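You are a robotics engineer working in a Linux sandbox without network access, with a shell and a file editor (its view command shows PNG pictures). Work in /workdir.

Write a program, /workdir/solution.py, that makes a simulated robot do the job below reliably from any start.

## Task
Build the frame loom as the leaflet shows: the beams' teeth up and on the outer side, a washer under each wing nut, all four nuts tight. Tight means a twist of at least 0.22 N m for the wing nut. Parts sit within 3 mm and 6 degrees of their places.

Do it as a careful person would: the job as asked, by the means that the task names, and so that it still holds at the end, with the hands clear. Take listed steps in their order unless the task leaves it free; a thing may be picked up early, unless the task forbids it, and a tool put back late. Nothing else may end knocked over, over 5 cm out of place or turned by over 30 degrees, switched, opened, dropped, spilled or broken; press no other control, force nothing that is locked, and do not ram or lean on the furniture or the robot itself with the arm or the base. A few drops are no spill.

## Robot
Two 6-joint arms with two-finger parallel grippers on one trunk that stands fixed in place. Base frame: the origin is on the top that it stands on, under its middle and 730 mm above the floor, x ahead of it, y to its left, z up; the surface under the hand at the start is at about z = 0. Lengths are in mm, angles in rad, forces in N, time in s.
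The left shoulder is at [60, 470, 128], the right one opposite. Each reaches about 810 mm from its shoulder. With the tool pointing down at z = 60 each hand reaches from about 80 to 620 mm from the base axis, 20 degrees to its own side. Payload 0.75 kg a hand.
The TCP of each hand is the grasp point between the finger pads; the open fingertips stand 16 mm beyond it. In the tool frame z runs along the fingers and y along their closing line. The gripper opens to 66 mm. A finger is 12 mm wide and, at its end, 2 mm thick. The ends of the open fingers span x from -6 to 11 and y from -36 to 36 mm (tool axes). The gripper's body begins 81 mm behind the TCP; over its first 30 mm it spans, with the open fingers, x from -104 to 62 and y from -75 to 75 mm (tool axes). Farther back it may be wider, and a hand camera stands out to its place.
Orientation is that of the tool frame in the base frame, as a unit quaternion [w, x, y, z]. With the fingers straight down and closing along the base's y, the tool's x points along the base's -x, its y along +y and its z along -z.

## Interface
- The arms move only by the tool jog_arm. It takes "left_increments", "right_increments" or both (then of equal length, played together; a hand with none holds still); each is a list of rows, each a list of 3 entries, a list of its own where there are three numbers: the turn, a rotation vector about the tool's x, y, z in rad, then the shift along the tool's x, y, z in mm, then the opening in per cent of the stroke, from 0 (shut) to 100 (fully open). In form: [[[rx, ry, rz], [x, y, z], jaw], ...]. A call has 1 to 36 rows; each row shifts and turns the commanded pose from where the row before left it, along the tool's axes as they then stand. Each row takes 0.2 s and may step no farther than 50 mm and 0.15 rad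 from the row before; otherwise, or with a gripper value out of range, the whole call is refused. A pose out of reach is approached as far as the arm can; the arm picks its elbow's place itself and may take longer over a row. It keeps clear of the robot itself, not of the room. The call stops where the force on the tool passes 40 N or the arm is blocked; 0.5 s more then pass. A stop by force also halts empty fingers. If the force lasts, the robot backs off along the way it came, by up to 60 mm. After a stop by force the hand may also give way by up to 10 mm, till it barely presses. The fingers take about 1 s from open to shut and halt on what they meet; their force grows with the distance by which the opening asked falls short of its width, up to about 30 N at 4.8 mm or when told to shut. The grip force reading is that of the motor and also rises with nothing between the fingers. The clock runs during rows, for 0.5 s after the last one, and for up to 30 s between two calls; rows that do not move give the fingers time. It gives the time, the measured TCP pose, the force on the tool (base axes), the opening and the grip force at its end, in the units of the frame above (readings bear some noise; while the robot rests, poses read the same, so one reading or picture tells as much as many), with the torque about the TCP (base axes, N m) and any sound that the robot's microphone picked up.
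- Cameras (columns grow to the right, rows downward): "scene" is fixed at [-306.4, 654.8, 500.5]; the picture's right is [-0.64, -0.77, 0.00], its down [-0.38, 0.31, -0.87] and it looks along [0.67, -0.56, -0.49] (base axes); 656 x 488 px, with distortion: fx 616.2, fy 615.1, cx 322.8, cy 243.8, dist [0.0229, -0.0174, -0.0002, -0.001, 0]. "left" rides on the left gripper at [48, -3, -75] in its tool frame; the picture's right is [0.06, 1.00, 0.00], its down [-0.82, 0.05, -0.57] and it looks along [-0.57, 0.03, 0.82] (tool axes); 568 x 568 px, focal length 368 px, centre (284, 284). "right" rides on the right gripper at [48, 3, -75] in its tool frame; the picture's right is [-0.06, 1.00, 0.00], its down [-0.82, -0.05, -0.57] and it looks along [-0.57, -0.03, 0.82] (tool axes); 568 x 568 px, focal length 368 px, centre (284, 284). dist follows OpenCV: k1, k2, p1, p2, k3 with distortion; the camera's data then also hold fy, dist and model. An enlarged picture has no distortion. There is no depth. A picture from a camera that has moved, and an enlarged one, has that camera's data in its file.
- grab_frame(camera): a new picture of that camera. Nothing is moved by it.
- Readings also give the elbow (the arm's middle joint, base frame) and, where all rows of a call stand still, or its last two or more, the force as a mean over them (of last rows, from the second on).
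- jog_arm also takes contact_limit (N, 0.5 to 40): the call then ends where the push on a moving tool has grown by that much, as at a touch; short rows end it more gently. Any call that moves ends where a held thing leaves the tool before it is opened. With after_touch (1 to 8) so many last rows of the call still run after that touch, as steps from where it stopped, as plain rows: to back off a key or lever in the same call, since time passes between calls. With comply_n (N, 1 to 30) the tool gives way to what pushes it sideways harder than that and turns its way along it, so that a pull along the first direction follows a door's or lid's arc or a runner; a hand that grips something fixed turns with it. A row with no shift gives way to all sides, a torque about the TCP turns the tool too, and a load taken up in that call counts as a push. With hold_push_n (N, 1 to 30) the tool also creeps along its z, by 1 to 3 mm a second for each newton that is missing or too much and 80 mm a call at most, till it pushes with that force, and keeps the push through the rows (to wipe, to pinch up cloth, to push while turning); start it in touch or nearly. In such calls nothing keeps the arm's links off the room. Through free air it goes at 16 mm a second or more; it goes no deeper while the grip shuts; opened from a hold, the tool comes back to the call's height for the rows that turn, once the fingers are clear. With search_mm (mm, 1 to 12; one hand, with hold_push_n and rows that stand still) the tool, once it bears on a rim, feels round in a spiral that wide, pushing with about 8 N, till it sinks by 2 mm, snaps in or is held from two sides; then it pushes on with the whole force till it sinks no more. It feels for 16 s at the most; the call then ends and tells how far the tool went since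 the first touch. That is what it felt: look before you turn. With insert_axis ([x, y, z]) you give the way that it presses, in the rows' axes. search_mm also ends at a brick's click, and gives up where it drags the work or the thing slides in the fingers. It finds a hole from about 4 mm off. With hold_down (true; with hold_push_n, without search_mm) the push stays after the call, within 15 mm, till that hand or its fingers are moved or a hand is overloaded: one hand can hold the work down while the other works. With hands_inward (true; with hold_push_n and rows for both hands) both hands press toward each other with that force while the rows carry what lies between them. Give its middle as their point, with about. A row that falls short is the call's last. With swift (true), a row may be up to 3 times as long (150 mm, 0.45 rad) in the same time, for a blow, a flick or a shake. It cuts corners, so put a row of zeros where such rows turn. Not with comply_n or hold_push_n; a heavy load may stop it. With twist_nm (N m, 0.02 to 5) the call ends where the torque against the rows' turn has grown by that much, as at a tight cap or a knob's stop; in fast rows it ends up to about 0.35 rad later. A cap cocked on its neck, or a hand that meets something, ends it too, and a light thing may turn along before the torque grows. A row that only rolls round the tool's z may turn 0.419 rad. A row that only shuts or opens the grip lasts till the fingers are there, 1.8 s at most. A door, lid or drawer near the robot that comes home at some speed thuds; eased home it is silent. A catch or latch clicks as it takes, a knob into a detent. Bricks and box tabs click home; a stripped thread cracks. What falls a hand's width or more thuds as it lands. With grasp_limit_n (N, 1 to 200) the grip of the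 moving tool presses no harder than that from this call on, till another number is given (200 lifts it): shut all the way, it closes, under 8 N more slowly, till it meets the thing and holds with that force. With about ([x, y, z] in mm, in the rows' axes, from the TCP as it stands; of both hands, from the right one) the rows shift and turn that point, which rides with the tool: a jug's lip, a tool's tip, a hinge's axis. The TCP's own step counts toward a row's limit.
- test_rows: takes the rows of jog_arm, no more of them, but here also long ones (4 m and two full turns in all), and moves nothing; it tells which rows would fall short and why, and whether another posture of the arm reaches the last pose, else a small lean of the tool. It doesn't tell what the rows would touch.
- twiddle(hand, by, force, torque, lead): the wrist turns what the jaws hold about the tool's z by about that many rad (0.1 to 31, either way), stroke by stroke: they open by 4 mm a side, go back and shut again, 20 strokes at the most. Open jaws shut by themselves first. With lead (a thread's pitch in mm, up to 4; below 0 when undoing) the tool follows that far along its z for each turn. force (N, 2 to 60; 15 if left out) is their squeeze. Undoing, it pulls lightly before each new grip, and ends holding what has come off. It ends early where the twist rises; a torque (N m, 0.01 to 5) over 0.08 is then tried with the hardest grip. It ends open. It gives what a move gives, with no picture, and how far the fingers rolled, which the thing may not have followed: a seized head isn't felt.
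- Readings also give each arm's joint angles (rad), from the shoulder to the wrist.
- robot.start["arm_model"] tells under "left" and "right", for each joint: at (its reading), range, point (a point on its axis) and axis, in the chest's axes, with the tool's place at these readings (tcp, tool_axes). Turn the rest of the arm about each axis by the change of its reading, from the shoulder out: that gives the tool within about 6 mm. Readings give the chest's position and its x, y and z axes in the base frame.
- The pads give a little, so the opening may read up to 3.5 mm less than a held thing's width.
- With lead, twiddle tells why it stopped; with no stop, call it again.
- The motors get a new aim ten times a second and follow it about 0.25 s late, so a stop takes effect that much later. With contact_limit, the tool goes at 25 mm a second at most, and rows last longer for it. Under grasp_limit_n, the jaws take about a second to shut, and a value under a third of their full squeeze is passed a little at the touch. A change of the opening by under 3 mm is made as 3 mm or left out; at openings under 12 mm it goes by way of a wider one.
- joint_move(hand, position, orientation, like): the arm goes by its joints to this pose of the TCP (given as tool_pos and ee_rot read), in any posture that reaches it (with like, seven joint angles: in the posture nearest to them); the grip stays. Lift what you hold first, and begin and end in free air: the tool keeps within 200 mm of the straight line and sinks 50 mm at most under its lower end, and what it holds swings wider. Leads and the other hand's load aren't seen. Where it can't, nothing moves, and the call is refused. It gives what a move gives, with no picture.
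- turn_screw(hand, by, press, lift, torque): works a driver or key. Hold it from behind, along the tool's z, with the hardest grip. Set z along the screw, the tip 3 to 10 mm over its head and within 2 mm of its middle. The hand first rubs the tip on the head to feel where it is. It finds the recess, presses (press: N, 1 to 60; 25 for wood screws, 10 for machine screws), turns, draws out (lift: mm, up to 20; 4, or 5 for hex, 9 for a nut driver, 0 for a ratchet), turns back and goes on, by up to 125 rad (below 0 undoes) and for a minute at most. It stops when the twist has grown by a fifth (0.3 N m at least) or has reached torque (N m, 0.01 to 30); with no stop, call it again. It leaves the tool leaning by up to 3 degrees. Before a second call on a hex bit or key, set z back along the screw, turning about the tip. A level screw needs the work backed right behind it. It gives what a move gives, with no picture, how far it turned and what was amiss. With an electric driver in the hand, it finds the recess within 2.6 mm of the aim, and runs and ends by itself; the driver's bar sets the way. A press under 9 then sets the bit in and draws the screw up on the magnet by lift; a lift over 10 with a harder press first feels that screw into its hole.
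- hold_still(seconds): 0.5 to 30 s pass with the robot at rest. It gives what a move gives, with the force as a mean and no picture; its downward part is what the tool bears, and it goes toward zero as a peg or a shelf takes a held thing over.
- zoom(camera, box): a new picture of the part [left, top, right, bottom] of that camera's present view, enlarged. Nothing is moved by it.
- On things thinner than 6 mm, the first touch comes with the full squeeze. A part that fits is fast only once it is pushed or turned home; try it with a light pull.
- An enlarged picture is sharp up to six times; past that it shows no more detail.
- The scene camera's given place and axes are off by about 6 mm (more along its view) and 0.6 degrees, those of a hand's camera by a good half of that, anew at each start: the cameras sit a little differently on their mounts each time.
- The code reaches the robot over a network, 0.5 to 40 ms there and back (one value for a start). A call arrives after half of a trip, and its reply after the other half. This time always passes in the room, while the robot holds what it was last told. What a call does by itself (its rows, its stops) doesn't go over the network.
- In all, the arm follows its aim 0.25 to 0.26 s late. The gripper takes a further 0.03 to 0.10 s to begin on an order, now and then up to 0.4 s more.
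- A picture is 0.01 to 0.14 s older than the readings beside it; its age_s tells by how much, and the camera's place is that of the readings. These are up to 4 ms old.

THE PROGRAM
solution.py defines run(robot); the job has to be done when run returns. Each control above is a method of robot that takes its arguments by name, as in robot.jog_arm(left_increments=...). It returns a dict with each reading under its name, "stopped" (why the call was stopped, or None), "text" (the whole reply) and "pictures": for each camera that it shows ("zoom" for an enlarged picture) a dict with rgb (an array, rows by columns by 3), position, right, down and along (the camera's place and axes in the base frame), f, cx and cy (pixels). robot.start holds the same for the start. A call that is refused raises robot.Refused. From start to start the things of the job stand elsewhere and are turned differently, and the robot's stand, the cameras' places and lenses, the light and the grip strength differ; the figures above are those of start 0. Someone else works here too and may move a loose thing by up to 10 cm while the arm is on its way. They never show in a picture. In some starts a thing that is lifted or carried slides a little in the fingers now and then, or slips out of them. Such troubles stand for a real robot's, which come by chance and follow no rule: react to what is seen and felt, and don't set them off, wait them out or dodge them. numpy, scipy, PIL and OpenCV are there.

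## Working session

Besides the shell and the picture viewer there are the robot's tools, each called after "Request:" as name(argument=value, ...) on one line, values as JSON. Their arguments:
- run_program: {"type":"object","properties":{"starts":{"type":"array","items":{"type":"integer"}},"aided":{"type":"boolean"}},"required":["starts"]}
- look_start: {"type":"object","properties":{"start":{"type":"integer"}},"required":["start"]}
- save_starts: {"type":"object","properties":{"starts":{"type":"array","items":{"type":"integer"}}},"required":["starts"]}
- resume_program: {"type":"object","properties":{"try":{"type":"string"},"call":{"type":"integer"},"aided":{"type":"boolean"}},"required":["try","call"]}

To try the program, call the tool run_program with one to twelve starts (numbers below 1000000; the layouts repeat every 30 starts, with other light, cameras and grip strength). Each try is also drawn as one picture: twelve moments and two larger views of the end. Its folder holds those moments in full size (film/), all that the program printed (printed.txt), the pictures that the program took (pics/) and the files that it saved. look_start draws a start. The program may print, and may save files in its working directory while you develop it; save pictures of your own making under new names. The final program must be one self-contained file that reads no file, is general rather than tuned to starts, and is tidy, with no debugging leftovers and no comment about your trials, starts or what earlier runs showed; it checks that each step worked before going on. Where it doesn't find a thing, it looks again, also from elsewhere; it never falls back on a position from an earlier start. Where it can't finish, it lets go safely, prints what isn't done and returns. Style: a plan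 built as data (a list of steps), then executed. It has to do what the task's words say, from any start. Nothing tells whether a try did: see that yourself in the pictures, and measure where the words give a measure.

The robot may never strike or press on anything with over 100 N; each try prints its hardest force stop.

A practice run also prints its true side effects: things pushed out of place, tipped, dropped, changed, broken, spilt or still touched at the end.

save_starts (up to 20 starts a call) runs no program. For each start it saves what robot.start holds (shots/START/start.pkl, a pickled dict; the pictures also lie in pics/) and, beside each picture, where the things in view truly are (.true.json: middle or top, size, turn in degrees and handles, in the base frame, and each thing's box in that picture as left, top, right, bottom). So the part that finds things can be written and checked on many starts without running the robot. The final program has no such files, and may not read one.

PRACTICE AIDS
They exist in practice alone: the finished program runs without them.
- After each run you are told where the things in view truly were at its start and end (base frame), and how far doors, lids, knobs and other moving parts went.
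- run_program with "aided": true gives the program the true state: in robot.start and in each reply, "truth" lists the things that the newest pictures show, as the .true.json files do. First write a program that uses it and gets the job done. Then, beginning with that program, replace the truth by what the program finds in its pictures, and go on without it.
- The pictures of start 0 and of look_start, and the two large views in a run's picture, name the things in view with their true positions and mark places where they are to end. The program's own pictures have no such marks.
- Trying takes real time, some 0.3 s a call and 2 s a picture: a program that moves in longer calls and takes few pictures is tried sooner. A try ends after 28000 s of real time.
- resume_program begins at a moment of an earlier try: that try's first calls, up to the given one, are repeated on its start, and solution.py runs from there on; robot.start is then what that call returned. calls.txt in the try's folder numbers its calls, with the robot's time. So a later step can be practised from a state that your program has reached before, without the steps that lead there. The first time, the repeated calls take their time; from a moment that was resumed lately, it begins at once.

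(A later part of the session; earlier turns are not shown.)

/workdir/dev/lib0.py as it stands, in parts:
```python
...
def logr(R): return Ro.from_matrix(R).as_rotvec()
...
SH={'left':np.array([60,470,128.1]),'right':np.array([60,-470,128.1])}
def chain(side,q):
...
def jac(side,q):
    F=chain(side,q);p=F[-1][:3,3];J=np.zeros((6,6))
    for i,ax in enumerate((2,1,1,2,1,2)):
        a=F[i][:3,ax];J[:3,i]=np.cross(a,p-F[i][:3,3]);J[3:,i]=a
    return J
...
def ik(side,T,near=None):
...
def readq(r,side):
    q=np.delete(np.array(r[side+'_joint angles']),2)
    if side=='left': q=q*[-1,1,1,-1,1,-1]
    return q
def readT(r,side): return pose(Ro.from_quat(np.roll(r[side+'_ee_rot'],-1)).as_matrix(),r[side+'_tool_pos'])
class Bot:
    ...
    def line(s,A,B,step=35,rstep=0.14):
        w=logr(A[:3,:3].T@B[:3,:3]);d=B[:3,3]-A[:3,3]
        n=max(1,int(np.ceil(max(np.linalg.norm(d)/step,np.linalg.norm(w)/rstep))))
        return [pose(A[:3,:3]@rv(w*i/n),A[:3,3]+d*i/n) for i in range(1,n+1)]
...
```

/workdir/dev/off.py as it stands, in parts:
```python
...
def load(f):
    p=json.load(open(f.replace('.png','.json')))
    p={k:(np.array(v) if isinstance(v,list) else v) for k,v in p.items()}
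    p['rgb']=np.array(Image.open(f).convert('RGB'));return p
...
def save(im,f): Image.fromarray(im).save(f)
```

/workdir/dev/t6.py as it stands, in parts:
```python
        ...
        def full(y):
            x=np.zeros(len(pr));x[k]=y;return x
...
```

```bash
cd /workdir; cat > dev/plot.py <<'E'
import numpy as np,cv2
from PIL import Image
def panel(series,w=600,h=200,title='',lines=True):
    im=np.full((h,w,3),255,np.uint8);cols=[(200,0,0),(0,0,200),(0,150,0),(200,120,0),(0,0,0),(150,0,150)]
    xs=np.concatenate([s[0] for s in series]);ys=np.concatenate([s[1] for s in series])
    x0,x1,y0,y1=xs.min(),xs.max(),ys.min(),ys.max()+1e-9
    f=lambda x,y:(int(5+(x-x0)/(x1-x0)*(w-10)),int(h-5-(y-y0)/(y1-y0)*(h-10)))
    if y0<0<y1: cv2.line(im,f(x0,0),f(x1,0),(200,200,200))
    for s,c in zip(series,cols):
        P=[f(x,y) for x,y in zip(*s)]
        if lines: cv2.polylines(im,[np.array(P)],False,c,1,cv2.LINE_AA)
        for p in P: cv2.circle(im,p,1,c,-1)
    cv2.putText(im,f'{title} x[{x0:.2f},{x1:.2f}] y[{y0:.2f},{y1:.2f}]',(5,12),0,.4,(0,0,0));cv2.rectangle(im,(0,0),(w-1,h-1),(0,0,0));return im
def grid(rows,f): Image.fromarray(np.vstack([np.hstack(r) for r in rows])).save(f)
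E
cat > dev/t8.py <<'E'
import sys; sys.path.insert(0,'/workdir/dev')
from lib0 import *
from plot import *
def fuse(r,h):
    q0=readq(r,h);q=q0.copy();T=readT(r,h)
    for i in range(2):
        F=chain(h,q);J=jac(h,q);e=F[2][:3,3]
        Je=np.zeros((3,6));Je[:,0]=np.cross([0,0,1],e-SH[h]);Je[:,1]=np.cross(F[1][:3,1],e-SH[h])
        A=np.vstack([J[:3]/.12,J[3:]/.001,Je/.12,np.eye(6)/.0007])
        y=np.r_[(T[:3,3]-F[-1][:3,3])/.12,logr(T[:3,:3]@F[-1][:3,:3].T)/.001,(r[h+'_elbow']-e)/.12,(q0-q)/.0007]
        q=q+np.linalg.lstsq(A,y,rcond=None)[0]
    return q,y
if __name__=='__main__':
  rows=[[] for j in range(6)];h='left'
  for s in (3,10,20):
    log=pickle.load(open(f'runs/009_start{s}/log.pkl','rb'))[-130:]
    Q=np.degrees([fuse(L['r'],h)[0] for L in log]);C=np.degrees([ik(h,L['cmd'][h]) for L in log]);m=C.mean(0)
    Y=np.array([fuse(L['r'],h)[1] for L in log]);print(Y.mean(0),Y.std(0))
    for j in range(6): rows[j].append(panel([(np.arange(130),C[:,j]-m[j]),(np.arange(130),Q[:,j]-m[j])],620,170,f's{s} j{j}'))
  grid(rows,'tmp/a.png')
E
python3 dev/t8.py
```

```text
[ 0.04 -0.06 -0.08  0.07 -0.45  0.49 -0.38  0.22 -0.22 -0.16  0.21  0.16 -0.18  0.28  0.34] [0.69 0.67 0.67 0.74 0.76 0.68 1.92 2.2  2.1  1.02 1.03 0.77 0.73 0.64 0.48]
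[-0.12 -0.02 -0.09 -0.02 -0.72  0.51  0.29  0.17 -0.54 -0.25 -0.12  0.13  0.04  0.34  0.35] [0.53 0.5  0.73 0.7  0.71 0.61 1.52 2.33 3.25 0.67 1.08 0.71 0.55 0.59 0.43]
[-0.09 -0.09 -0.01  0.05 -0.55  0.47  0.04  0.34 -0.91 -0.27 -0.16  0.24  0.04  0.27  0.33] [0.58 0.61 0.87 0.77 0.7  0.67 1.96 2.19 2.43 0.94 1.04 0.9  0.6  0.55 0.47]
```

View /workdir/tmp/a.png

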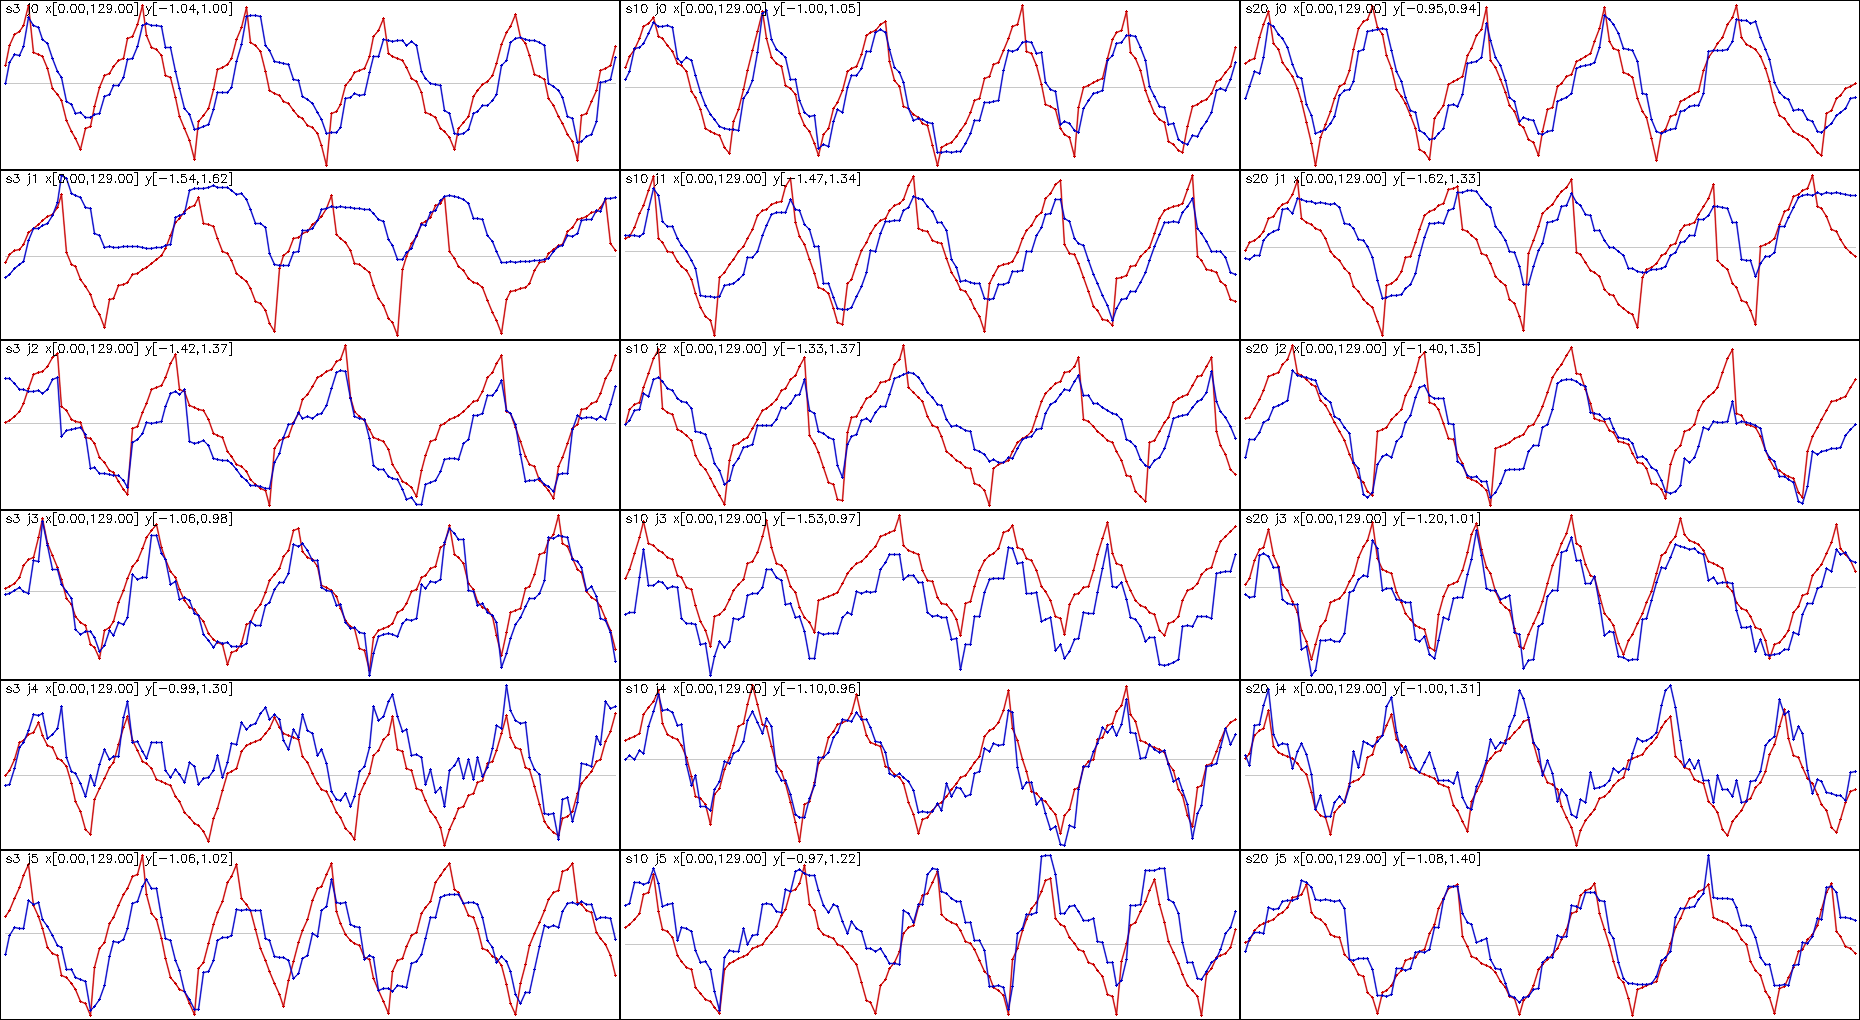

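View /workdir/tmp/a.png

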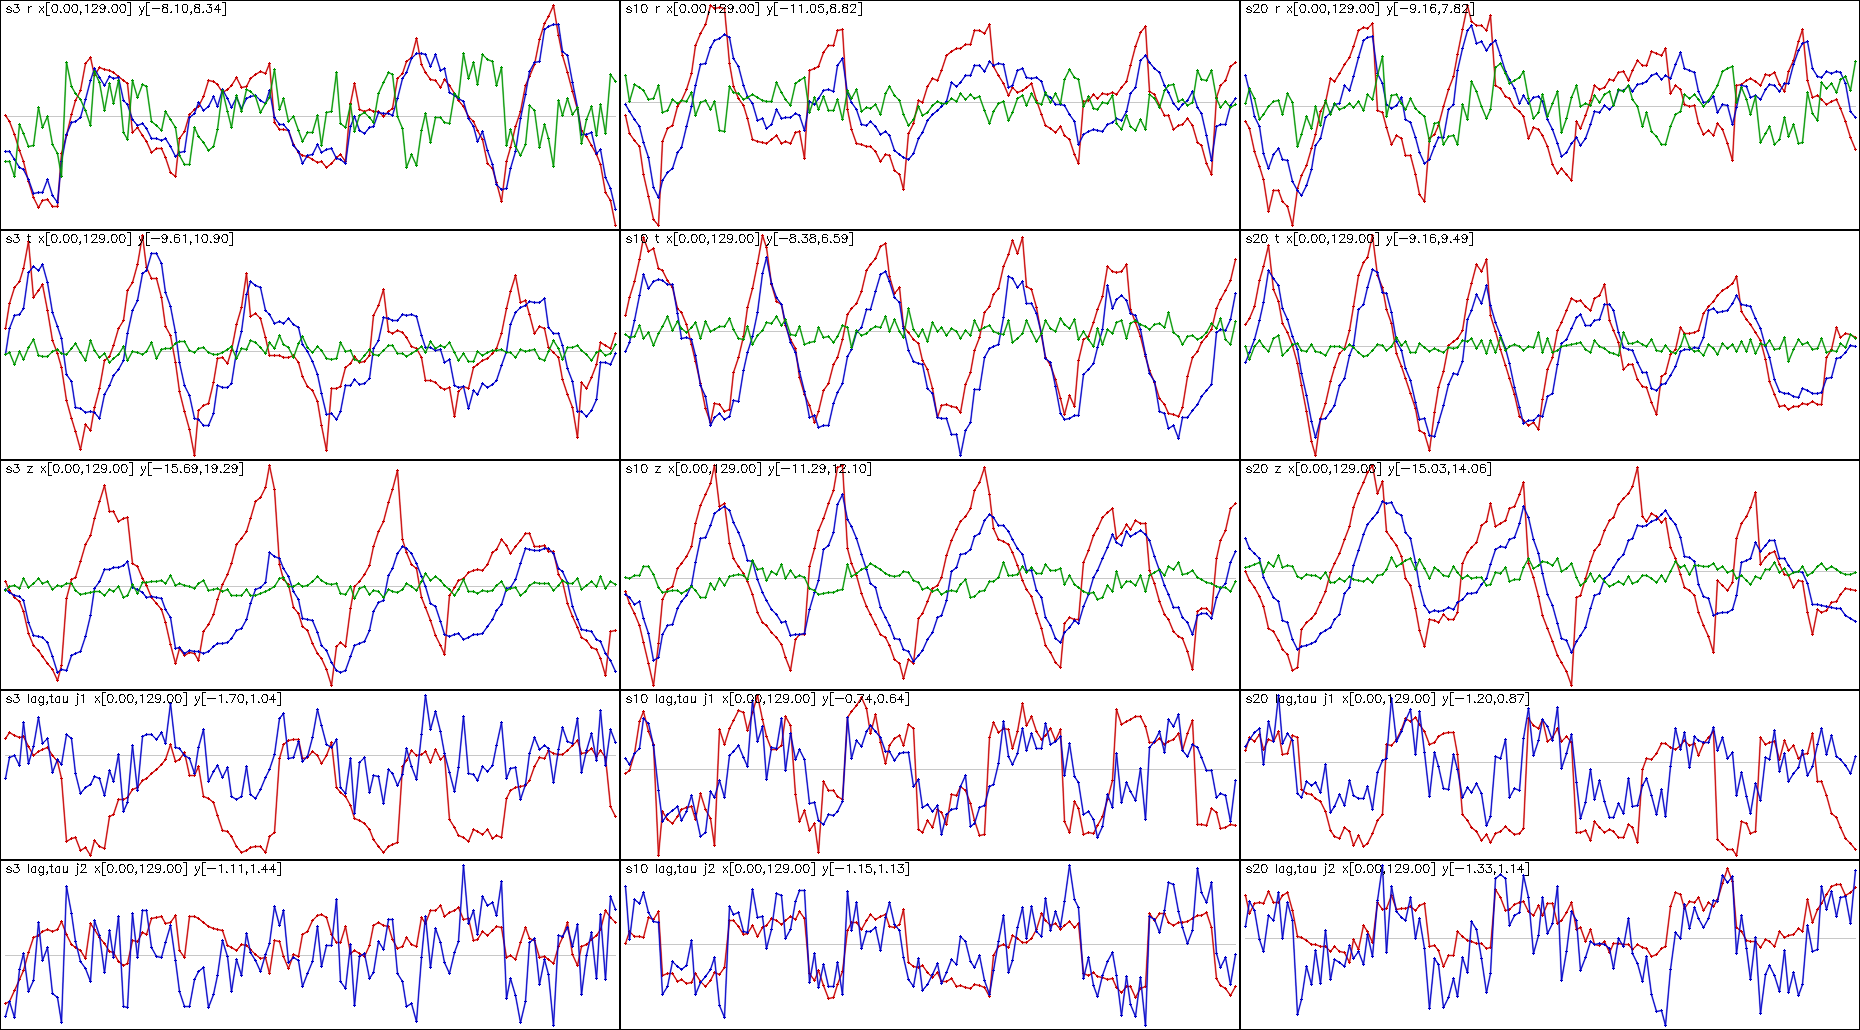

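```bash
cd /workdir/dev; cat > t10.py <<'E'
from t8 import *
h='left'
for s in (3,10,20):
    log=pickle.load(open(f'runs/009_start{s}/log.pkl','rb'))[-130:]
    Q=np.degrees([fuse(L['r'],h)[0] for L in log]);C=np.degrees([ik(h,L['cmd'][h]) for L in log])
    J=jac(h,np.radians(Q.mean(0)));tau=np.array([J.T@np.r_[np.array(L['r']['left_force'])/1000,L['r']['left_torque']] for L in log])
    lag=C-Q;print(s,Q.mean(0))
    A=np.c_[lag,np.ones(130)]
    K=np.linalg.lstsq(A,-tau,rcond=None)[0].T;print('tau per deg of lag');print(np.c_[K,(A@K.T+tau).std(0)])
    dQ=np.diff(Q,axis=0);print('moving: lag_j = sum others + d*sign + b')
    for j in range(6):
        m=abs(dQ[:,j])>.08;A=np.c_[lag[1:][m],np.sign(dQ[m,j]),np.ones(m.sum())];A[:,j]=0
        c=np.linalg.lstsq(A,lag[1:][m,j],rcond=None)[0];print(j,m.sum(),c,'sd %.3f'%(A@c-lag[1:][m,j]).std(),'hist',np.histogram(abs(dQ[:,j]),np.arange(0,.5,.05))[0])
E
python3 t10.py
```

```text
3 [-42.57  35.36  63.04  -0.1   82.43 -42.71]
tau per deg of lag
[[ 0.4   0.03 -0.03  0.08 -0.05 -0.05 -0.    0.25]
 [-0.2   0.28  0.81 -0.21  0.87 -0.1   0.19  0.28]
 [-0.14 -0.36  1.44 -0.25  2.14 -0.1   0.09  0.29]
 [ 0.15  0.02 -0.02  0.11 -0.02  0.03 -0.01  0.1 ]
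 [ 0.   -0.47  0.85 -0.12  1.44 -0.05 -0.02  0.17]
 [ 0.01  0.   -0.    0.04 -0.    0.08 -0.01  0.03]]
moving: lag_j = sum others + d*sign + b
0 51 [ 0.   -0.   -0.04 -0.23 -0.03  0.05  0.28 -0.02] sd 0.052 hist [63 19  8  8 11  7  6  5  0]
1 44 [ 0.05 -0.    0.   -0.02  0.51  0.03  0.76 -0.57] sd 0.080 hist [74 15  6  8  9  7  3  0  2]
2 58 [-0.11 -0.11  0.    0.14 -0.91  0.05  0.23 -0.12] sd 0.142 hist [61 20 10  9  5  6  5  1  1]
3 61 [ 0.03  0.02 -0.16  0.   -0.07 -0.08  0.05  0.14] sd 0.099 hist [54 26  6 14  6  6  4  3  2]
4 91 [ 0.07  0.09 -0.46 -0.02  0.    0.   -0.08 -0.12] sd 0.166 hist [27 19 16  8 13 13 13  8  1]
5 62 [ 0.01 -0.01 -0.16 -0.37 -0.14 -0.    0.29  0.14] sd 0.147 hist [60 13 14  5  8 15  6  5  2]
10 [-30.27  -8.48 127.27  -0.43  61.3  -29.95]
tau per deg of lag
[[ 0.22 -0.07  0.05  0.02 -0.   -0.08 -0.05  0.13]
 [ 0.06  0.28  0.46 -0.01  0.14  0.02  0.    0.13]
 [ 0.09 -0.28  1.1   0.08  0.85 -0.05 -0.    0.26]
 [ 0.16 -0.03  0.02  0.11  0.04  0.01 -0.07  0.09]
 [ 0.04 -0.37  0.44  0.07  0.47 -0.03 -0.01  0.14]
 [-0.01  0.01 -0.01  0.07  0.03  0.04 -0.03  0.02]]
moving: lag_j = sum others + d*sign + b
0 65 [ 0.   -0.    0.01 -0.07 -0.13  0.2   0.21  0.11] sd 0.092 hist [55 19 17  9  8  4  6  6  4]
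1 75 [ 0.12 -0.   -0.1  -0.05  0.23 -0.13  0.38 -0.06] sd 0.122 hist [50 12 11 18 17  7  6  2  1]
2 68 [-0.06 -0.1   0.    0.02 -0.41  0.01  0.44 -0.09] sd 0.076 hist [48 21 23  9 10  7  5  2  1]
3 59 [-0.09  0.01  0.    0.   -0.01 -0.34  0.03  0.39] sd 0.106 hist [64 12  7  1  8  5  5  8  6]
4 78 [ 0.22  0.13 -0.04  0.1   0.    0.08  0.01  0.03] sd 0.144 hist [39 17 20 15 10 12  5  3  3]
5 68 [ 0.34  0.02 -0.01 -0.64 -0.1   0.    0.09  0.05] sd 0.159 hist [56 14 11  6 10 13  6  0  4]
20 [-32.9   13.99  98.92  -0.17  67.47 -32.79]
tau per deg of lag
[[ 0.11  0.01 -0.04  0.13 -0.07 -0.05 -0.03  0.18]
 [ 0.06  0.32  0.73  0.11  0.28 -0.07 -0.13  0.21]
 [ 0.06 -0.38  1.43  0.15  1.32  0.15 -0.24  0.27]
 [ 0.06  0.02 -0.02  0.17 -0.03  0.02 -0.03  0.09]
 [-0.01 -0.42  0.64  0.05  0.78  0.16 -0.1   0.13]
 [-0.01  0.01  0.01  0.07 -0.01  0.05 -0.01  0.02]]
moving: lag_j = sum others + d*sign + b
0 58 [ 0.   -0.01 -0.   -0.29  0.06  0.15  0.24  0.08] sd 0.067 hist [62 15 17 11  9  5  3  5  1]
1 51 [-0.03  0.    0.    0.01  0.6   0.19  0.59 -0.17] sd 0.091 hist [67 13  8 10 10  9  6  3  1]
2 59 [-0.06 -0.04 -0.   -0.16 -0.64 -0.07  0.35  0.12] sd 0.108 hist [51 26 12 10  5  6  7  2  4]
3 57 [-0.03  0.03 -0.05  0.    0.01 -0.2   0.03  0.18] sd 0.104 hist [63 11  6  7  9  5  7  6  3]
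4 89 [-0.05  0.11 -0.12 -0.04  0.   -0.15 -0.06 -0.17] sd 0.164 hist [27 20 14 12 18  9  6 11  4]
5 54 [ 0.05 -0.06 -0.07 -0.53  0.23 -0.    0.17 -0.02] sd 0.119 hist [70 10 12  4  7  4  6  4  5]
```

```bash
cd /workdir; ls; ls dev src tools runs; wc -l dev/*.py src/*.py; cat src/10_geometry.py
```

```text
dev
pics
runs
shots
solution.py
src
start0
tmp
tools
dev:
__pycache__
lib0.py
off.py
plot.py
refine.py
runs
shapes0.py
t1.py
t10.py
t2.py
t3.py
t4.py
t5.py
t6.py
t7.py
t8.py
t9.py
tmp
vis0.py

runs:
002_start1
004_start13
005_start13
006_start13
007_start10
007_start20
007_start3
008_start10
008_start20
008_start3
009_start10
009_start20
009_start3

src:
10_geometry.py

tools:
kin.py
sheet.py
tab.py
   87 dev/lib0.py
   20 dev/off.py
   14 dev/plot.py
   26 dev/refine.py
  109 dev/shapes0.py
   30 dev/t1.py
   13 dev/t10.py
   25 dev/t2.py
   17 dev/t3.py
   12 dev/t4.py
   41 dev/t5.py
   36 dev/t6.py
   18 dev/t7.py
   20 dev/t8.py
   12 dev/t9.py
  132 dev/vis0.py
   87 src/10_geometry.py
  699 total
"""Builds the frame loom: beams, washers, wing nuts, lease stick, heddle blocks, heddle bar."""
import cv2
import numpy as np

cv2.setNumThreads(1)
rad, deg, norm = np.radians, np.degrees, np.linalg.norm
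EX, EY, EZ = np.eye(3)


# ---------------------------------------------------------------- rigid motions

def rot(vector):
    return cv2.Rodrigues(np.asarray(vector, float))[0]


def rot_log(R):
    sine = np.array([R[2, 1] - R[1, 2], R[0, 2] - R[2, 0], R[1, 0] - R[0, 1]]) / 2
    angle = np.arctan2(norm(sine), (np.trace(R) - 1) / 2)
    if angle > 3:
        return cv2.Rodrigues(np.ascontiguousarray(R))[0].ravel()
    return sine * (angle / norm(sine) if angle > 1e-9 else 1)


def rot_x(a):
    c, s = np.cos(a), np.sin(a)
    return np.array([[1, 0, 0], [0, c, -s], [0, s, c]])


def rot_y(a):
    c, s = np.cos(a), np.sin(a)
    return np.array([[c, 0, s], [0, 1, 0], [-s, 0, c]])


def rot_z(a):
    c, s = np.cos(a), np.sin(a)
    return np.array([[c, -s, 0], [s, c, 0], [0, 0, 1]])


def pose(R=None, p=(0, 0, 0)):
    T = np.eye(4)
    if R is not None:
        T[:3, :3] = R
    T[:3, 3] = p
    return T


def shift(x=0.0, y=0.0, z=0.0):
    return pose(None, (x, y, z))


def flat(x, y, yaw, z=0.0):
    return pose(rot_z(yaw), (x, y, z))


def inv(T):
    return pose(T[:3, :3].T, -T[:3, :3].T @ T[:3, 3])


def apply(T, points):
    return np.asarray(points, float) @ T[:3, :3].T + T[:3, 3]


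def nudge(T, step):
    """T shifted by step[:3] and turned about its own origin by step[3:], along the outer axes."""
    return pose(rot(step[3:]) @ T[:3, :3], T[:3, 3] + step[:3])


def gap(A, B):
    """The step for which nudge(A, step) is B."""
    return np.concatenate([B[:3, 3] - A[:3, 3], rot_log(B[:3, :3] @ A[:3, :3].T)])


def unit(v):
    v = np.asarray(v, float)
    return v / np.maximum(norm(v, axis=-1, keepdims=True), 1e-12)


def wrap(a):
    return (a + np.pi) % (2 * np.pi) - np.pi


def yaw_of(T):
    return np.arctan2(T[1, 0], T[0, 0])


def dot(a, b):
    return (a * b).sum(-1)
```

```bash
cd /workdir; cat dev/lib0.py; cat dev/shapes0.py; cat dev/vis0.py
```

```text
import numpy as np, time, pickle, cv2
from scipy.spatial.transform import Rotation as Ro
np.set_printoptions(precision=2,suppress=True,linewidth=160)
def rv(v): return Ro.from_rotvec(np.asarray(v,float)).as_matrix()
def logr(R): return Ro.from_matrix(R).as_rotvec()
def Rz(a): return rv([0,0,a])
def Ry(a): return rv([0,a,0])
def Rx(a): return rv([a,0,0])
def pose(R=None,p=(0,0,0)):
    T=np.eye(4)
    if R is not None: T[:3,:3]=R
    T[:3,3]=p; return T
def inv(T): return pose(T[:3,:3].T,-T[:3,:3].T@T[:3,3])
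DOWN=np.diag([-1.,1,-1])
def down(p,yaw=0,pitch=0): return pose(Rz(np.radians(yaw))@DOWN@Ry(np.radians(pitch)),p)
SH={'left':np.array([60,470,128.1]),'right':np.array([60,-470,128.1])}
def chain(side,q):
    F=[];T=pose(Rz(q[0]),SH[side]);F.append(T)
    T=T@pose(Ry(q[1]));F.append(T)
    T=T@pose(Ry(q[2]),(59.55,0,300));F.append(T)
    T=T@pose(Rz(q[3]),(0,0,200));F.append(T)
    T=T@pose(Ry(q[4]),(0,0,100));F.append(T)
    T=T@pose(Rz(q[5]),(0,0,104.7));F.append(T)
    F.append(T@pose(None,(0,0,95.1)))
    return F
def fk(side,q): return chain(side,q)[-1]
def jac(side,q):
    F=chain(side,q);p=F[-1][:3,3];J=np.zeros((6,6))
    for i,ax in enumerate((2,1,1,2,1,2)):
        a=F[i][:3,ax];J[:3,i]=np.cross(a,p-F[i][:3,3]);J[3:,i]=a
    return J
def wrap(a): return (a+np.pi)%(2*np.pi)-np.pi
def ik(side,T,near=None):
    w=T[:3,3]-199.8*T[:3,2]-SH[side]
    q0=np.arctan2(w[1],w[0]);r=np.hypot(w[0],w[1]);d=np.hypot(r,w[2])
    L1=np.hypot(59.55,300);a0=np.arctan2(59.55,300)
    c=(d*d-L1*L1-300**2)/(2*L1*300)
    if abs(c)>1: return None
    e=np.arccos(c)
    q1=np.arctan2(r,w[2])-np.arctan2(300*np.sin(e),L1+300*np.cos(e))-a0
    q2=e+a0
    M=(Rz(q0)@Ry(q1+q2)).T@T[:3,:3]
    s=[]
    for sg in (1,-1):
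        q4=sg*np.arccos(np.clip(M[2,2],-1,1))
        s.append(np.array([q0,q1,q2,np.arctan2(sg*M[1,2],sg*M[0,2]),q4,np.arctan2(sg*M[2,1],-sg*M[2,0])]))
    if near is None: return s[0]
    return min(s,key=lambda q:np.abs(q-near)[3:].sum())
def readq(r,side):
    q=np.delete(np.array(r[side+'_joint angles']),2)
    if side=='left': q=q*[-1,1,1,-1,1,-1]
    return q
def readT(r,side): return pose(Ro.from_quat(np.roll(r[side+'_ee_rot'],-1)).as_matrix(),r[side+'_tool_pos'])
class Bot:
    def __init__(s,robot):
        s.robot=robot;s.r=robot.start;s.cmd={h:readT(s.r,h) for h in SH};s.jaw={h:100 for h in SH};s.log=[];s.n=0
    def rec(s,kind,r,**k):
        s.n+=1
        d={a:b for a,b in r.items() if a!='pictures'}
        d['pics']={c:{a:b for a,b in p.items() if a!='rgb'} for c,p in r.get('pictures',{}).items()}
        if 'clock' in r: s.r=r
        s.log.append(dict(n=s.n,kind=kind,r=d,cmd={h:T.copy() for h,T in s.cmd.items()},last={a:b for a,b in s.r.items() if a!='pictures'},**k))
        pickle.dump(s.log,open('log.pkl','wb'))
        return r
    def rows(s,h,Ts,jaw=None):
        if jaw is not None: s.jaw[h]=jaw
        out=[]
        for T in Ts:
            D=inv(s.cmd[h])@T;out.append([logr(D[:3,:3]).tolist(),D[:3,3].tolist(),float(s.jaw[h])]);s.cmd[h]=T
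        return out
    def line(s,A,B,step=35,rstep=0.14):
        w=logr(A[:3,:3].T@B[:3,:3]);d=B[:3,3]-A[:3,3]
        n=max(1,int(np.ceil(max(np.linalg.norm(d)/step,np.linalg.norm(w)/rstep))))
        return [pose(A[:3,:3]@rv(w*i/n),A[:3,3]+d*i/n) for i in range(1,n+1)]
    def play(s,h,Ts,jaw=None,**k):
        for i in range(0,len(Ts),36):
            r=s.rec('jog',s.robot.jog_arm(**{h+'_increments':s.rows(h,Ts[i:i+36],jaw)},**k),h=h)
            if r['stopped']: print('STOP',r['stopped']);break
        return r
    def move(s,h,T,jaw=None,rest=2,step=35,**k):
        return s.play(h,s.line(s.cmd[h],T,step)+[T]*rest,jaw,**k)
    def grab(s,c): return s.rec('grab',s.robot.grab_frame(camera=c),h=c)['pictures'][c]
    def zoom(s,c,box): return s.rec('zoom',s.robot.zoom(camera=c,box=[int(b) for b in box]),h=c)['pictures']['zoom']
def camT(p): return pose(np.array([p['right'],p['down'],p['along']]).T,p['position'])
def proj(p,X):
    c=(np.asarray(X,float)-p['position'])@camT(p)[:3,:3]
    return c[...,:2]/c[...,2:]*p['f']+[p['cx'],p['cy']]
EDGE, SIDE, RIM = 0, 1, 2
class Shape:
    """A part as convex solids, with its edges sampled into points."""
    def __init__(self, step):
        self.step, self.rows, self.solids, self.corners, self.stuffs = step, [], [], [], []

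    def add(self, T, X, t, n1, n2, radius, stuff, kind, length):
        X, t, n1, n2 = np.broadcast_arrays(np.atleast_2d(X), t, n1, n2)
        R = T[:3, :3].T
        extra = np.tile([radius, stuff, kind, length, len(self.solids)], (len(X), 1))
        self.rows.append(np.hstack([apply(T, X), t @ R, n1 @ R, n2 @ R, extra]))

    def line(self, T, a, b, n1, n2, radius, stuff, kind=EDGE):
        length = norm(b - a)
        n = max(1, int(round(length / self.step)))
        X = a + np.outer((np.arange(n) + 0.5) / n, b - a)
        self.add(T, X, unit(b - a), n1, n2, radius, stuff, kind, length / n)

    def solid(self, T, outline, z0, z1, stuff):
        outline = np.asarray(outline, float)
        along = unit(np.roll(outline, -1, 0) - outline)
        normals = np.vstack([np.c_[along[:, 1], -along[:, 0], 0 * along[:, 0]], EZ, -EZ])
        reach = np.r_[dot(normals[:-2, :2], outline), z1, -z0]
        normals = normals @ T[:3, :3].T
        self.solids.append(np.c_[normals, reach + normals @ T[:3, 3]])
        self.corners.append(apply(T, [[x, y, z] for x, y in outline for z in (z0, z1)]))
        self.stuffs.append(stuff)

    def prism(self, outline, z0, z1, stuff, bevel=0.0, T=np.eye(4)):
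        outline = np.asarray(outline, float)
        along = unit(np.roll(outline, -1, 0) - outline)
        out = np.c_[along[:, 1], -along[:, 0], 0 * along[:, 0]]
        before = np.roll(out, 1, 0)
        core = outline - bevel * ((out + before) / (1 + dot(out, before))[:, None])[:, :2]
        low, high = z0 + bevel, z1 - bevel
        for i, (a, b) in enumerate(zip(core, np.roll(core, -1, 0))):
            self.line(T, np.r_[a, high], np.r_[b, high], out[i], EZ, bevel, stuff)
            self.line(T, np.r_[a, low], np.r_[b, low], out[i], -EZ, bevel, stuff)
            self.line(T, np.r_[a, low], np.r_[a, high], out[i], before[i], bevel, stuff)
        self.solid(T, outline, z0, z1, stuff)

    def box(self, x, y, length, width, z0, z1, stuff, bevel=0.0):
        outline = np.array([[-1, -1], [1, -1], [1, 1], [-1, 1]]) * [length / 2, width / 2] + [x, y]
        self.prism(outline, z0, z1, stuff, bevel)

    def ring(self, x, y, r, z, up, stuff, kind, bevel=0.0):
        n = max(24, int(2 * np.pi * r / self.step))
        a = np.arange(n) * 2 * np.pi / n
        out = np.c_[np.cos(a), np.sin(a), 0 * a]
        self.add(np.eye(4), out * r + [x, y, z], np.cross(EZ, out), -out if kind == RIM else out,
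                 up * EZ, bevel, stuff, kind, 2 * np.pi * r / n)

    def post(self, x, y, r, z0, z1, stuff, bevel=0.0, loose=False):
        for side in (1, -1):
            self.line(np.eye(4), np.array([x, y, z0 + bevel]), np.array([x, y, z1 - bevel]),
                      side * EX, EX, r, stuff, SIDE)
        self.ring(x, y, r - bevel, z1 - bevel, 1, stuff, EDGE, bevel)
        if loose:
            self.ring(x, y, r - bevel, z0 + bevel, -1, stuff, EDGE, bevel)
        a = np.arange(10) * np.pi / 5
        self.solid(np.eye(4), np.c_[x + r * np.cos(a), y + r * np.sin(a)], z0, z1, stuff)

    def hole(self, x, y, r, z, stuff, up=1):
        self.ring(x, y, r, z, up, stuff, RIM)

    def done(self):
        rows = np.vstack(self.rows)
        self.X, self.t, self.n1, self.n2 = (rows[:, i:i + 3] for i in (0, 3, 6, 9))
        self.radius, self.length = rows[:, 12], rows[:, 15]
        self.stuff, self.kind, self.owner = (rows[:, i].astype(int) for i in (13, 14, 16))
        self.owner[self.kind == RIM] = -1
        self.lot = (np.arange(len(rows)) * 0.6180339887) % 1
        self.planes = np.zeros((len(self.solids), max(map(len, self.solids)), 4)) + [0, 0, 0, 1]
        for i, planes in enumerate(self.solids):
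            self.planes[i, :len(planes)] = planes
        self.middles = np.array([c.mean(0) for c in self.corners])
        self.spans = np.array([norm(c - c.mean(0), axis=1).max() for c in self.corners])
        return self

    def outline(self, eye, chosen=slice(None)):
        """Points on the contour as seen from eye, their outward directions, and which of them show."""
        X, t, n1, n2, kind = (a[chosen] for a in (self.X, self.t, self.n1, self.n2, self.kind))
        view = unit(eye - X)
        f1, f2 = dot(n1, view), dot(n2, view)
        out = unit(np.cross(t, view))
        sign = np.where(kind == SIDE, dot(n1, n2), np.sign(dot(out, np.where((kind == RIM)[:, None], n1, n1 + n2))))
        out *= sign[:, None]
        shows = np.where(kind == EDGE, f1 * f2 < 0, (kind == SIDE) | (f2 > 0.25))
        return X + out * self.radius[chosen, None], out, shows

    def hides(self, eye, points, owner=None, margin=0.0):
        """Which of the points lie behind or within this shape, seen from eye."""
        ray = points - eye
        way = unit(ray)
        off = self.middles - eye
        near = dot(off, off) - (way @ off.T) ** 2 < (self.spans + 2 * margin) ** 2
        if owner is not None:
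            near &= owner[:, None] != np.arange(len(off))
        i, k = np.nonzero(near)
        planes = self.planes[k]
        room = planes[..., 3] + margin - planes[..., :3] @ eye
        speed = dot(planes[..., :3], ray[i, None])
        with np.errstate(divide='ignore', invalid='ignore'):
            meet = room / np.where(speed == 0, 1e-12, speed)
        enter = np.where(speed < 0, meet, 0).max(1, initial=0)
        leave = np.where(speed >= 0, meet, 1).min(1, initial=1)
        hidden = np.zeros(len(points), bool)
        hidden[i[leave - enter > 1e-4]] = True
        return hidden
WOOD, STEEL, BRASS, BEAM, TOOTH, RED, BLUE, CAP, HOLE, DARK, SLATE, PAPER = range(12)
# hue range (degrees), saturation range and log brightness range, all against the table's grey
STUFFS = {WOOD: ((-68, -46), (0.26, 0.72), (-9, 9)), BRASS: ((-100, -67), (0.45, 9), (-9, 9)),
          BEAM: ((-45, -22), (0.30, 0.9), (-9, 9)), RED: ((-20, 0), (0.40, 9), (-9, 9)),
          BLUE: ((118, 168), (0.13, 9), (-9, 9)), CAP: ((-50, -22), (0.22, 0.6), (-9, -0.2)),
          STEEL: (None, (-9, 0.22), (-0.45, 9)), TOOTH: (None, (-9, 0.27), (-0.35, 9)),
          DARK: (None, (-9, 0.3), (-9, -0.5)), SLATE: (None, (-9, 0.12), (-9, -0.2)),
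          PAPER: (None, (-9, 0.22), (0.1, 9)), HOLE: (None, (-9, 9), (-9, 9))}

def within(x, span, soft):
    return np.clip(np.minimum(x - span[0], span[1] - x) / soft + 0.5, 0, 1)

class View:
    def __init__(self, picture, T=None, grey=None):
        self.rgb = picture['rgb']
        self.f, self.c = float(picture['f']), np.array([picture['cx'], picture['cy']]) - 0.5
        self.read = pose(np.array([picture['right'], picture['down'], picture['along']]).T, picture['position'])
        u,_,v=np.linalg.svd(self.read[:3,:3]);self.read[:3,:3]=u@v
        self.T = self.read if T is None else T
        self.size = np.array(self.rgb.shape[1::-1])
        self.grey = self.table_grey() if grey is None else grey
        self.blurred = {}
        self.blocked = None

    def table_grey(self):
        L = np.log(self.rgb[:300:4, ::4].reshape(-1, 3) + 6.0)
        tint = L[:, [0, 2]] - L[:, [1]]
        plain = (norm(tint, axis=1) < 0.25) & (L.mean(1) > np.log(60))
        u, v = np.median(tint[plain], 0)
        return np.array([u, 0, v]) - (u + v) / 3 + np.median(L[plain].mean(1))

    def smooth(self, sigma):
        if sigma not in self.blurred:
            self.blurred[sigma] = cv2.GaussianBlur(self.rgb.astype(np.float32), (0, 0), sigma)
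        return self.blurred[sigma]

    def pixels(self, points):
        local = (points - self.T[:3, 3]) @ self.T[:3, :3]
        return local[..., :2] / np.maximum(local[..., 2:], 1e-3) * self.f + self.c, local[..., 2]

    def rays(self, pixels):
        xy = (np.asarray(pixels, float) - self.c) / self.f
        return np.concatenate([xy, np.ones_like(xy[..., :1])], -1) @ self.T[:3, :3].T

    def colours(self, rgb):
        L = np.log(rgb + 6) - self.grey.astype(np.float32)
        u, v = L[..., 0] - L[..., 1], L[..., 2] - L[..., 1]
        return deg(np.arctan2(v, u)), np.hypot(u, v), L.mean(-1)

def like(colours, stuff):
    hue, saturation, light = colours
    hues, saturations, lights = STUFFS[stuff]
    score = within(saturation, saturations, 0.1) * within(light, lights, 0.2)
    return score if hues is None else score * within(hue, hues, 6)

def find_edges(view, shape, T, reach, blockers=(), spacing=4.0):
    """Looks along the normals of the shape's contour for the edges in the picture."""
    eye = apply(inv(T), view.T[:3, 3])
    X, out, shows = shape.outline(eye)
    W = apply(T, X)
    at, depth = view.pixels(W)
    along = view.pixels(W + 0.1 * shape.t @ T[:3, :3].T)[0] - at
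    dense = np.where((shape.stuff == HOLE) | (shape.kind == SIDE), 2.0, 1.0)
    keep = (shows & (depth > 15) & (at > 3).all(1) & (at < view.size - 4).all(1)
            & (shape.lot < norm(along, axis=1) * 10 * shape.length * dense / spacing))
    k = np.nonzero(keep)[0]
    k = k[~shape.hides(eye, X[k] + 0.3 * out[k], shape.owner[k], -0.1)]
    for other, place, margin in blockers:
        k = k[~other.hides(apply(inv(place), view.T[:3, 3]), apply(inv(place), W[k]), None, margin)]
    if view.blocked is not None:
        k = k[~view.blocked[at[k, 1].round().astype(int), at[k, 0].round().astype(int)]]
    if len(k) == 0:
        return None
    W, at, stuff, along = W[k], at[k], shape.stuff[k], unit(along[k])
    normal = along[:, ::-1] * [1, -1]
    normal *= np.sign(dot(normal, view.pixels(W + 0.1 * out[k] @ T[:3, :3].T)[0] - at))[:, None]
    pitch = 1.0 if reach < 16 else 2.0
    n = int(np.ceil(reach / pitch)) + 3
    steps = np.arange(-n, n + 1) * pitch
    line = at[:, None] + steps[None, :, None] * normal[:, None]
    image = view.smooth(0.7 * pitch)
    profile = sum(cv2.remap(image, (line + s * along[:, None]).astype(np.float32), None, cv2.INTER_LINEAR,
                            borderMode=cv2.BORDER_REPLICATE) for s in (-1.3, 0, 1.3)) / 3
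    colours = view.colours(profile)
    change = (profile[:, 2:] - profile[:, :-2]) / np.exp(view.grey).astype(np.float32)
    light = change.mean(-1)
    slope = np.sqrt(dot(change, change) - 2.6 * light ** 2)
    inside = np.zeros(profile.shape[:2])
    for s in np.unique(stuff):
        inside[stuff == s] = like([c[stuff == s] for c in colours], s)
    peak = (slope[:, 2:-2] >= slope[:, 1:-3]) & (slope[:, 2:-2] > slope[:, 3:-1])
    strength = slope[:, 2:-2]
    coloured = np.array([STUFFS[s][0] is not None for s in range(len(STUFFS))])[stuff, None]
    score = (peak * strength ** 2 / (strength ** 2 + 0.07 ** 2) * np.maximum(inside[:, 1:-5], inside[:, :-6])
             * (1 - 0.9 * coloured * np.minimum(inside[:, 5:-1], inside[:, 6:])))
    score *= (stuff != HOLE)[:, None] | (light[:, 2:-2] < 0)
    best = (score * (0.3 + strength) * np.exp(-0.5 * (steps[3:-3] / reach) ** 2 * 2)).argmax(1)
    rows = np.arange(len(k))
    a, b, c = (slope[rows, best + j] for j in (1, 2, 3))
    offset = steps[best + 3] + pitch * np.clip(0.5 * (a - c) / np.minimum(a - 2 * b + c, -1e-9), -0.5, 0.5)
    weight = np.where(score[rows, best] > 0.2, score[rows, best], 0)
    return dict(k=k, X=X[k], normal=normal, found=at + offset[:, None] * normal, weight=weight, view=view, stuff=stuff)

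def misses(edges, T):
    """Pixel misses along the normals, and their slopes against a nudge of T."""
    view, normal = edges['view'], edges['normal']
    W = apply(T, edges['X'])
    at, depth = view.pixels(W)
    slope = np.c_[normal, -dot(normal, at - view.c) / view.f] * (view.f / depth)[:, None] @ view.T[:3, :3].T
    return dot(edges['found'] - at, normal), np.hstack([slope, np.cross(W - T[:3, 3], slope)])

def fit(shape, guess, spread, views, reaches, blockers=(), start=None):
    prior = np.linalg.inv(spread)
    T = guess if start is None else start
    for reach in reaches:
        found = [e for e in (find_edges(v, shape, T, reach, blockers) for v in views) if e]
        if not found: return None
        weight = np.concatenate([e['weight'] for e in found])
        for scale in reach * np.array([0.6, 0.4, 0.25, 0.18]):
            miss, J = map(np.concatenate, zip(*[misses(e, T) for e in found]))
            w = weight / (1 + (miss / scale) ** 2) ** 2 / max(1.0, 0.3 * reach) ** 2
            H = J.T * w @ J
            T = nudge(T, np.linalg.solve(H + prior, J.T * w @ miss + prior @ gap(T, guess)))
    good = (weight > 0) & (abs(miss) < 1.2)
    return dict(T=T, H=H, share=good.mean(), count=good.sum(), rms=np.sqrt((miss[good] ** 2).mean()), edges=found)
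def spread_about(T, centre, mm, degrees):
    A = np.eye(6); r = T[:3, 3] - centre
    A[:3, 3:] = np.array([np.cross(e, r) for e in np.eye(3)]).T
    return A @ np.diag(np.r_[np.ones(3) * mm, np.ones(3) * rad(degrees)] ** 2) @ A.T
def finger_mask(v):
    d=like(v.colours(v.smooth(1.4)),DARK)>.5; d[:185]=False
    return cv2.dilate(cv2.morphologyEx(d.astype(np.uint8),cv2.MORPH_OPEN,np.ones((7,7))),np.ones((9,9)))>0
```

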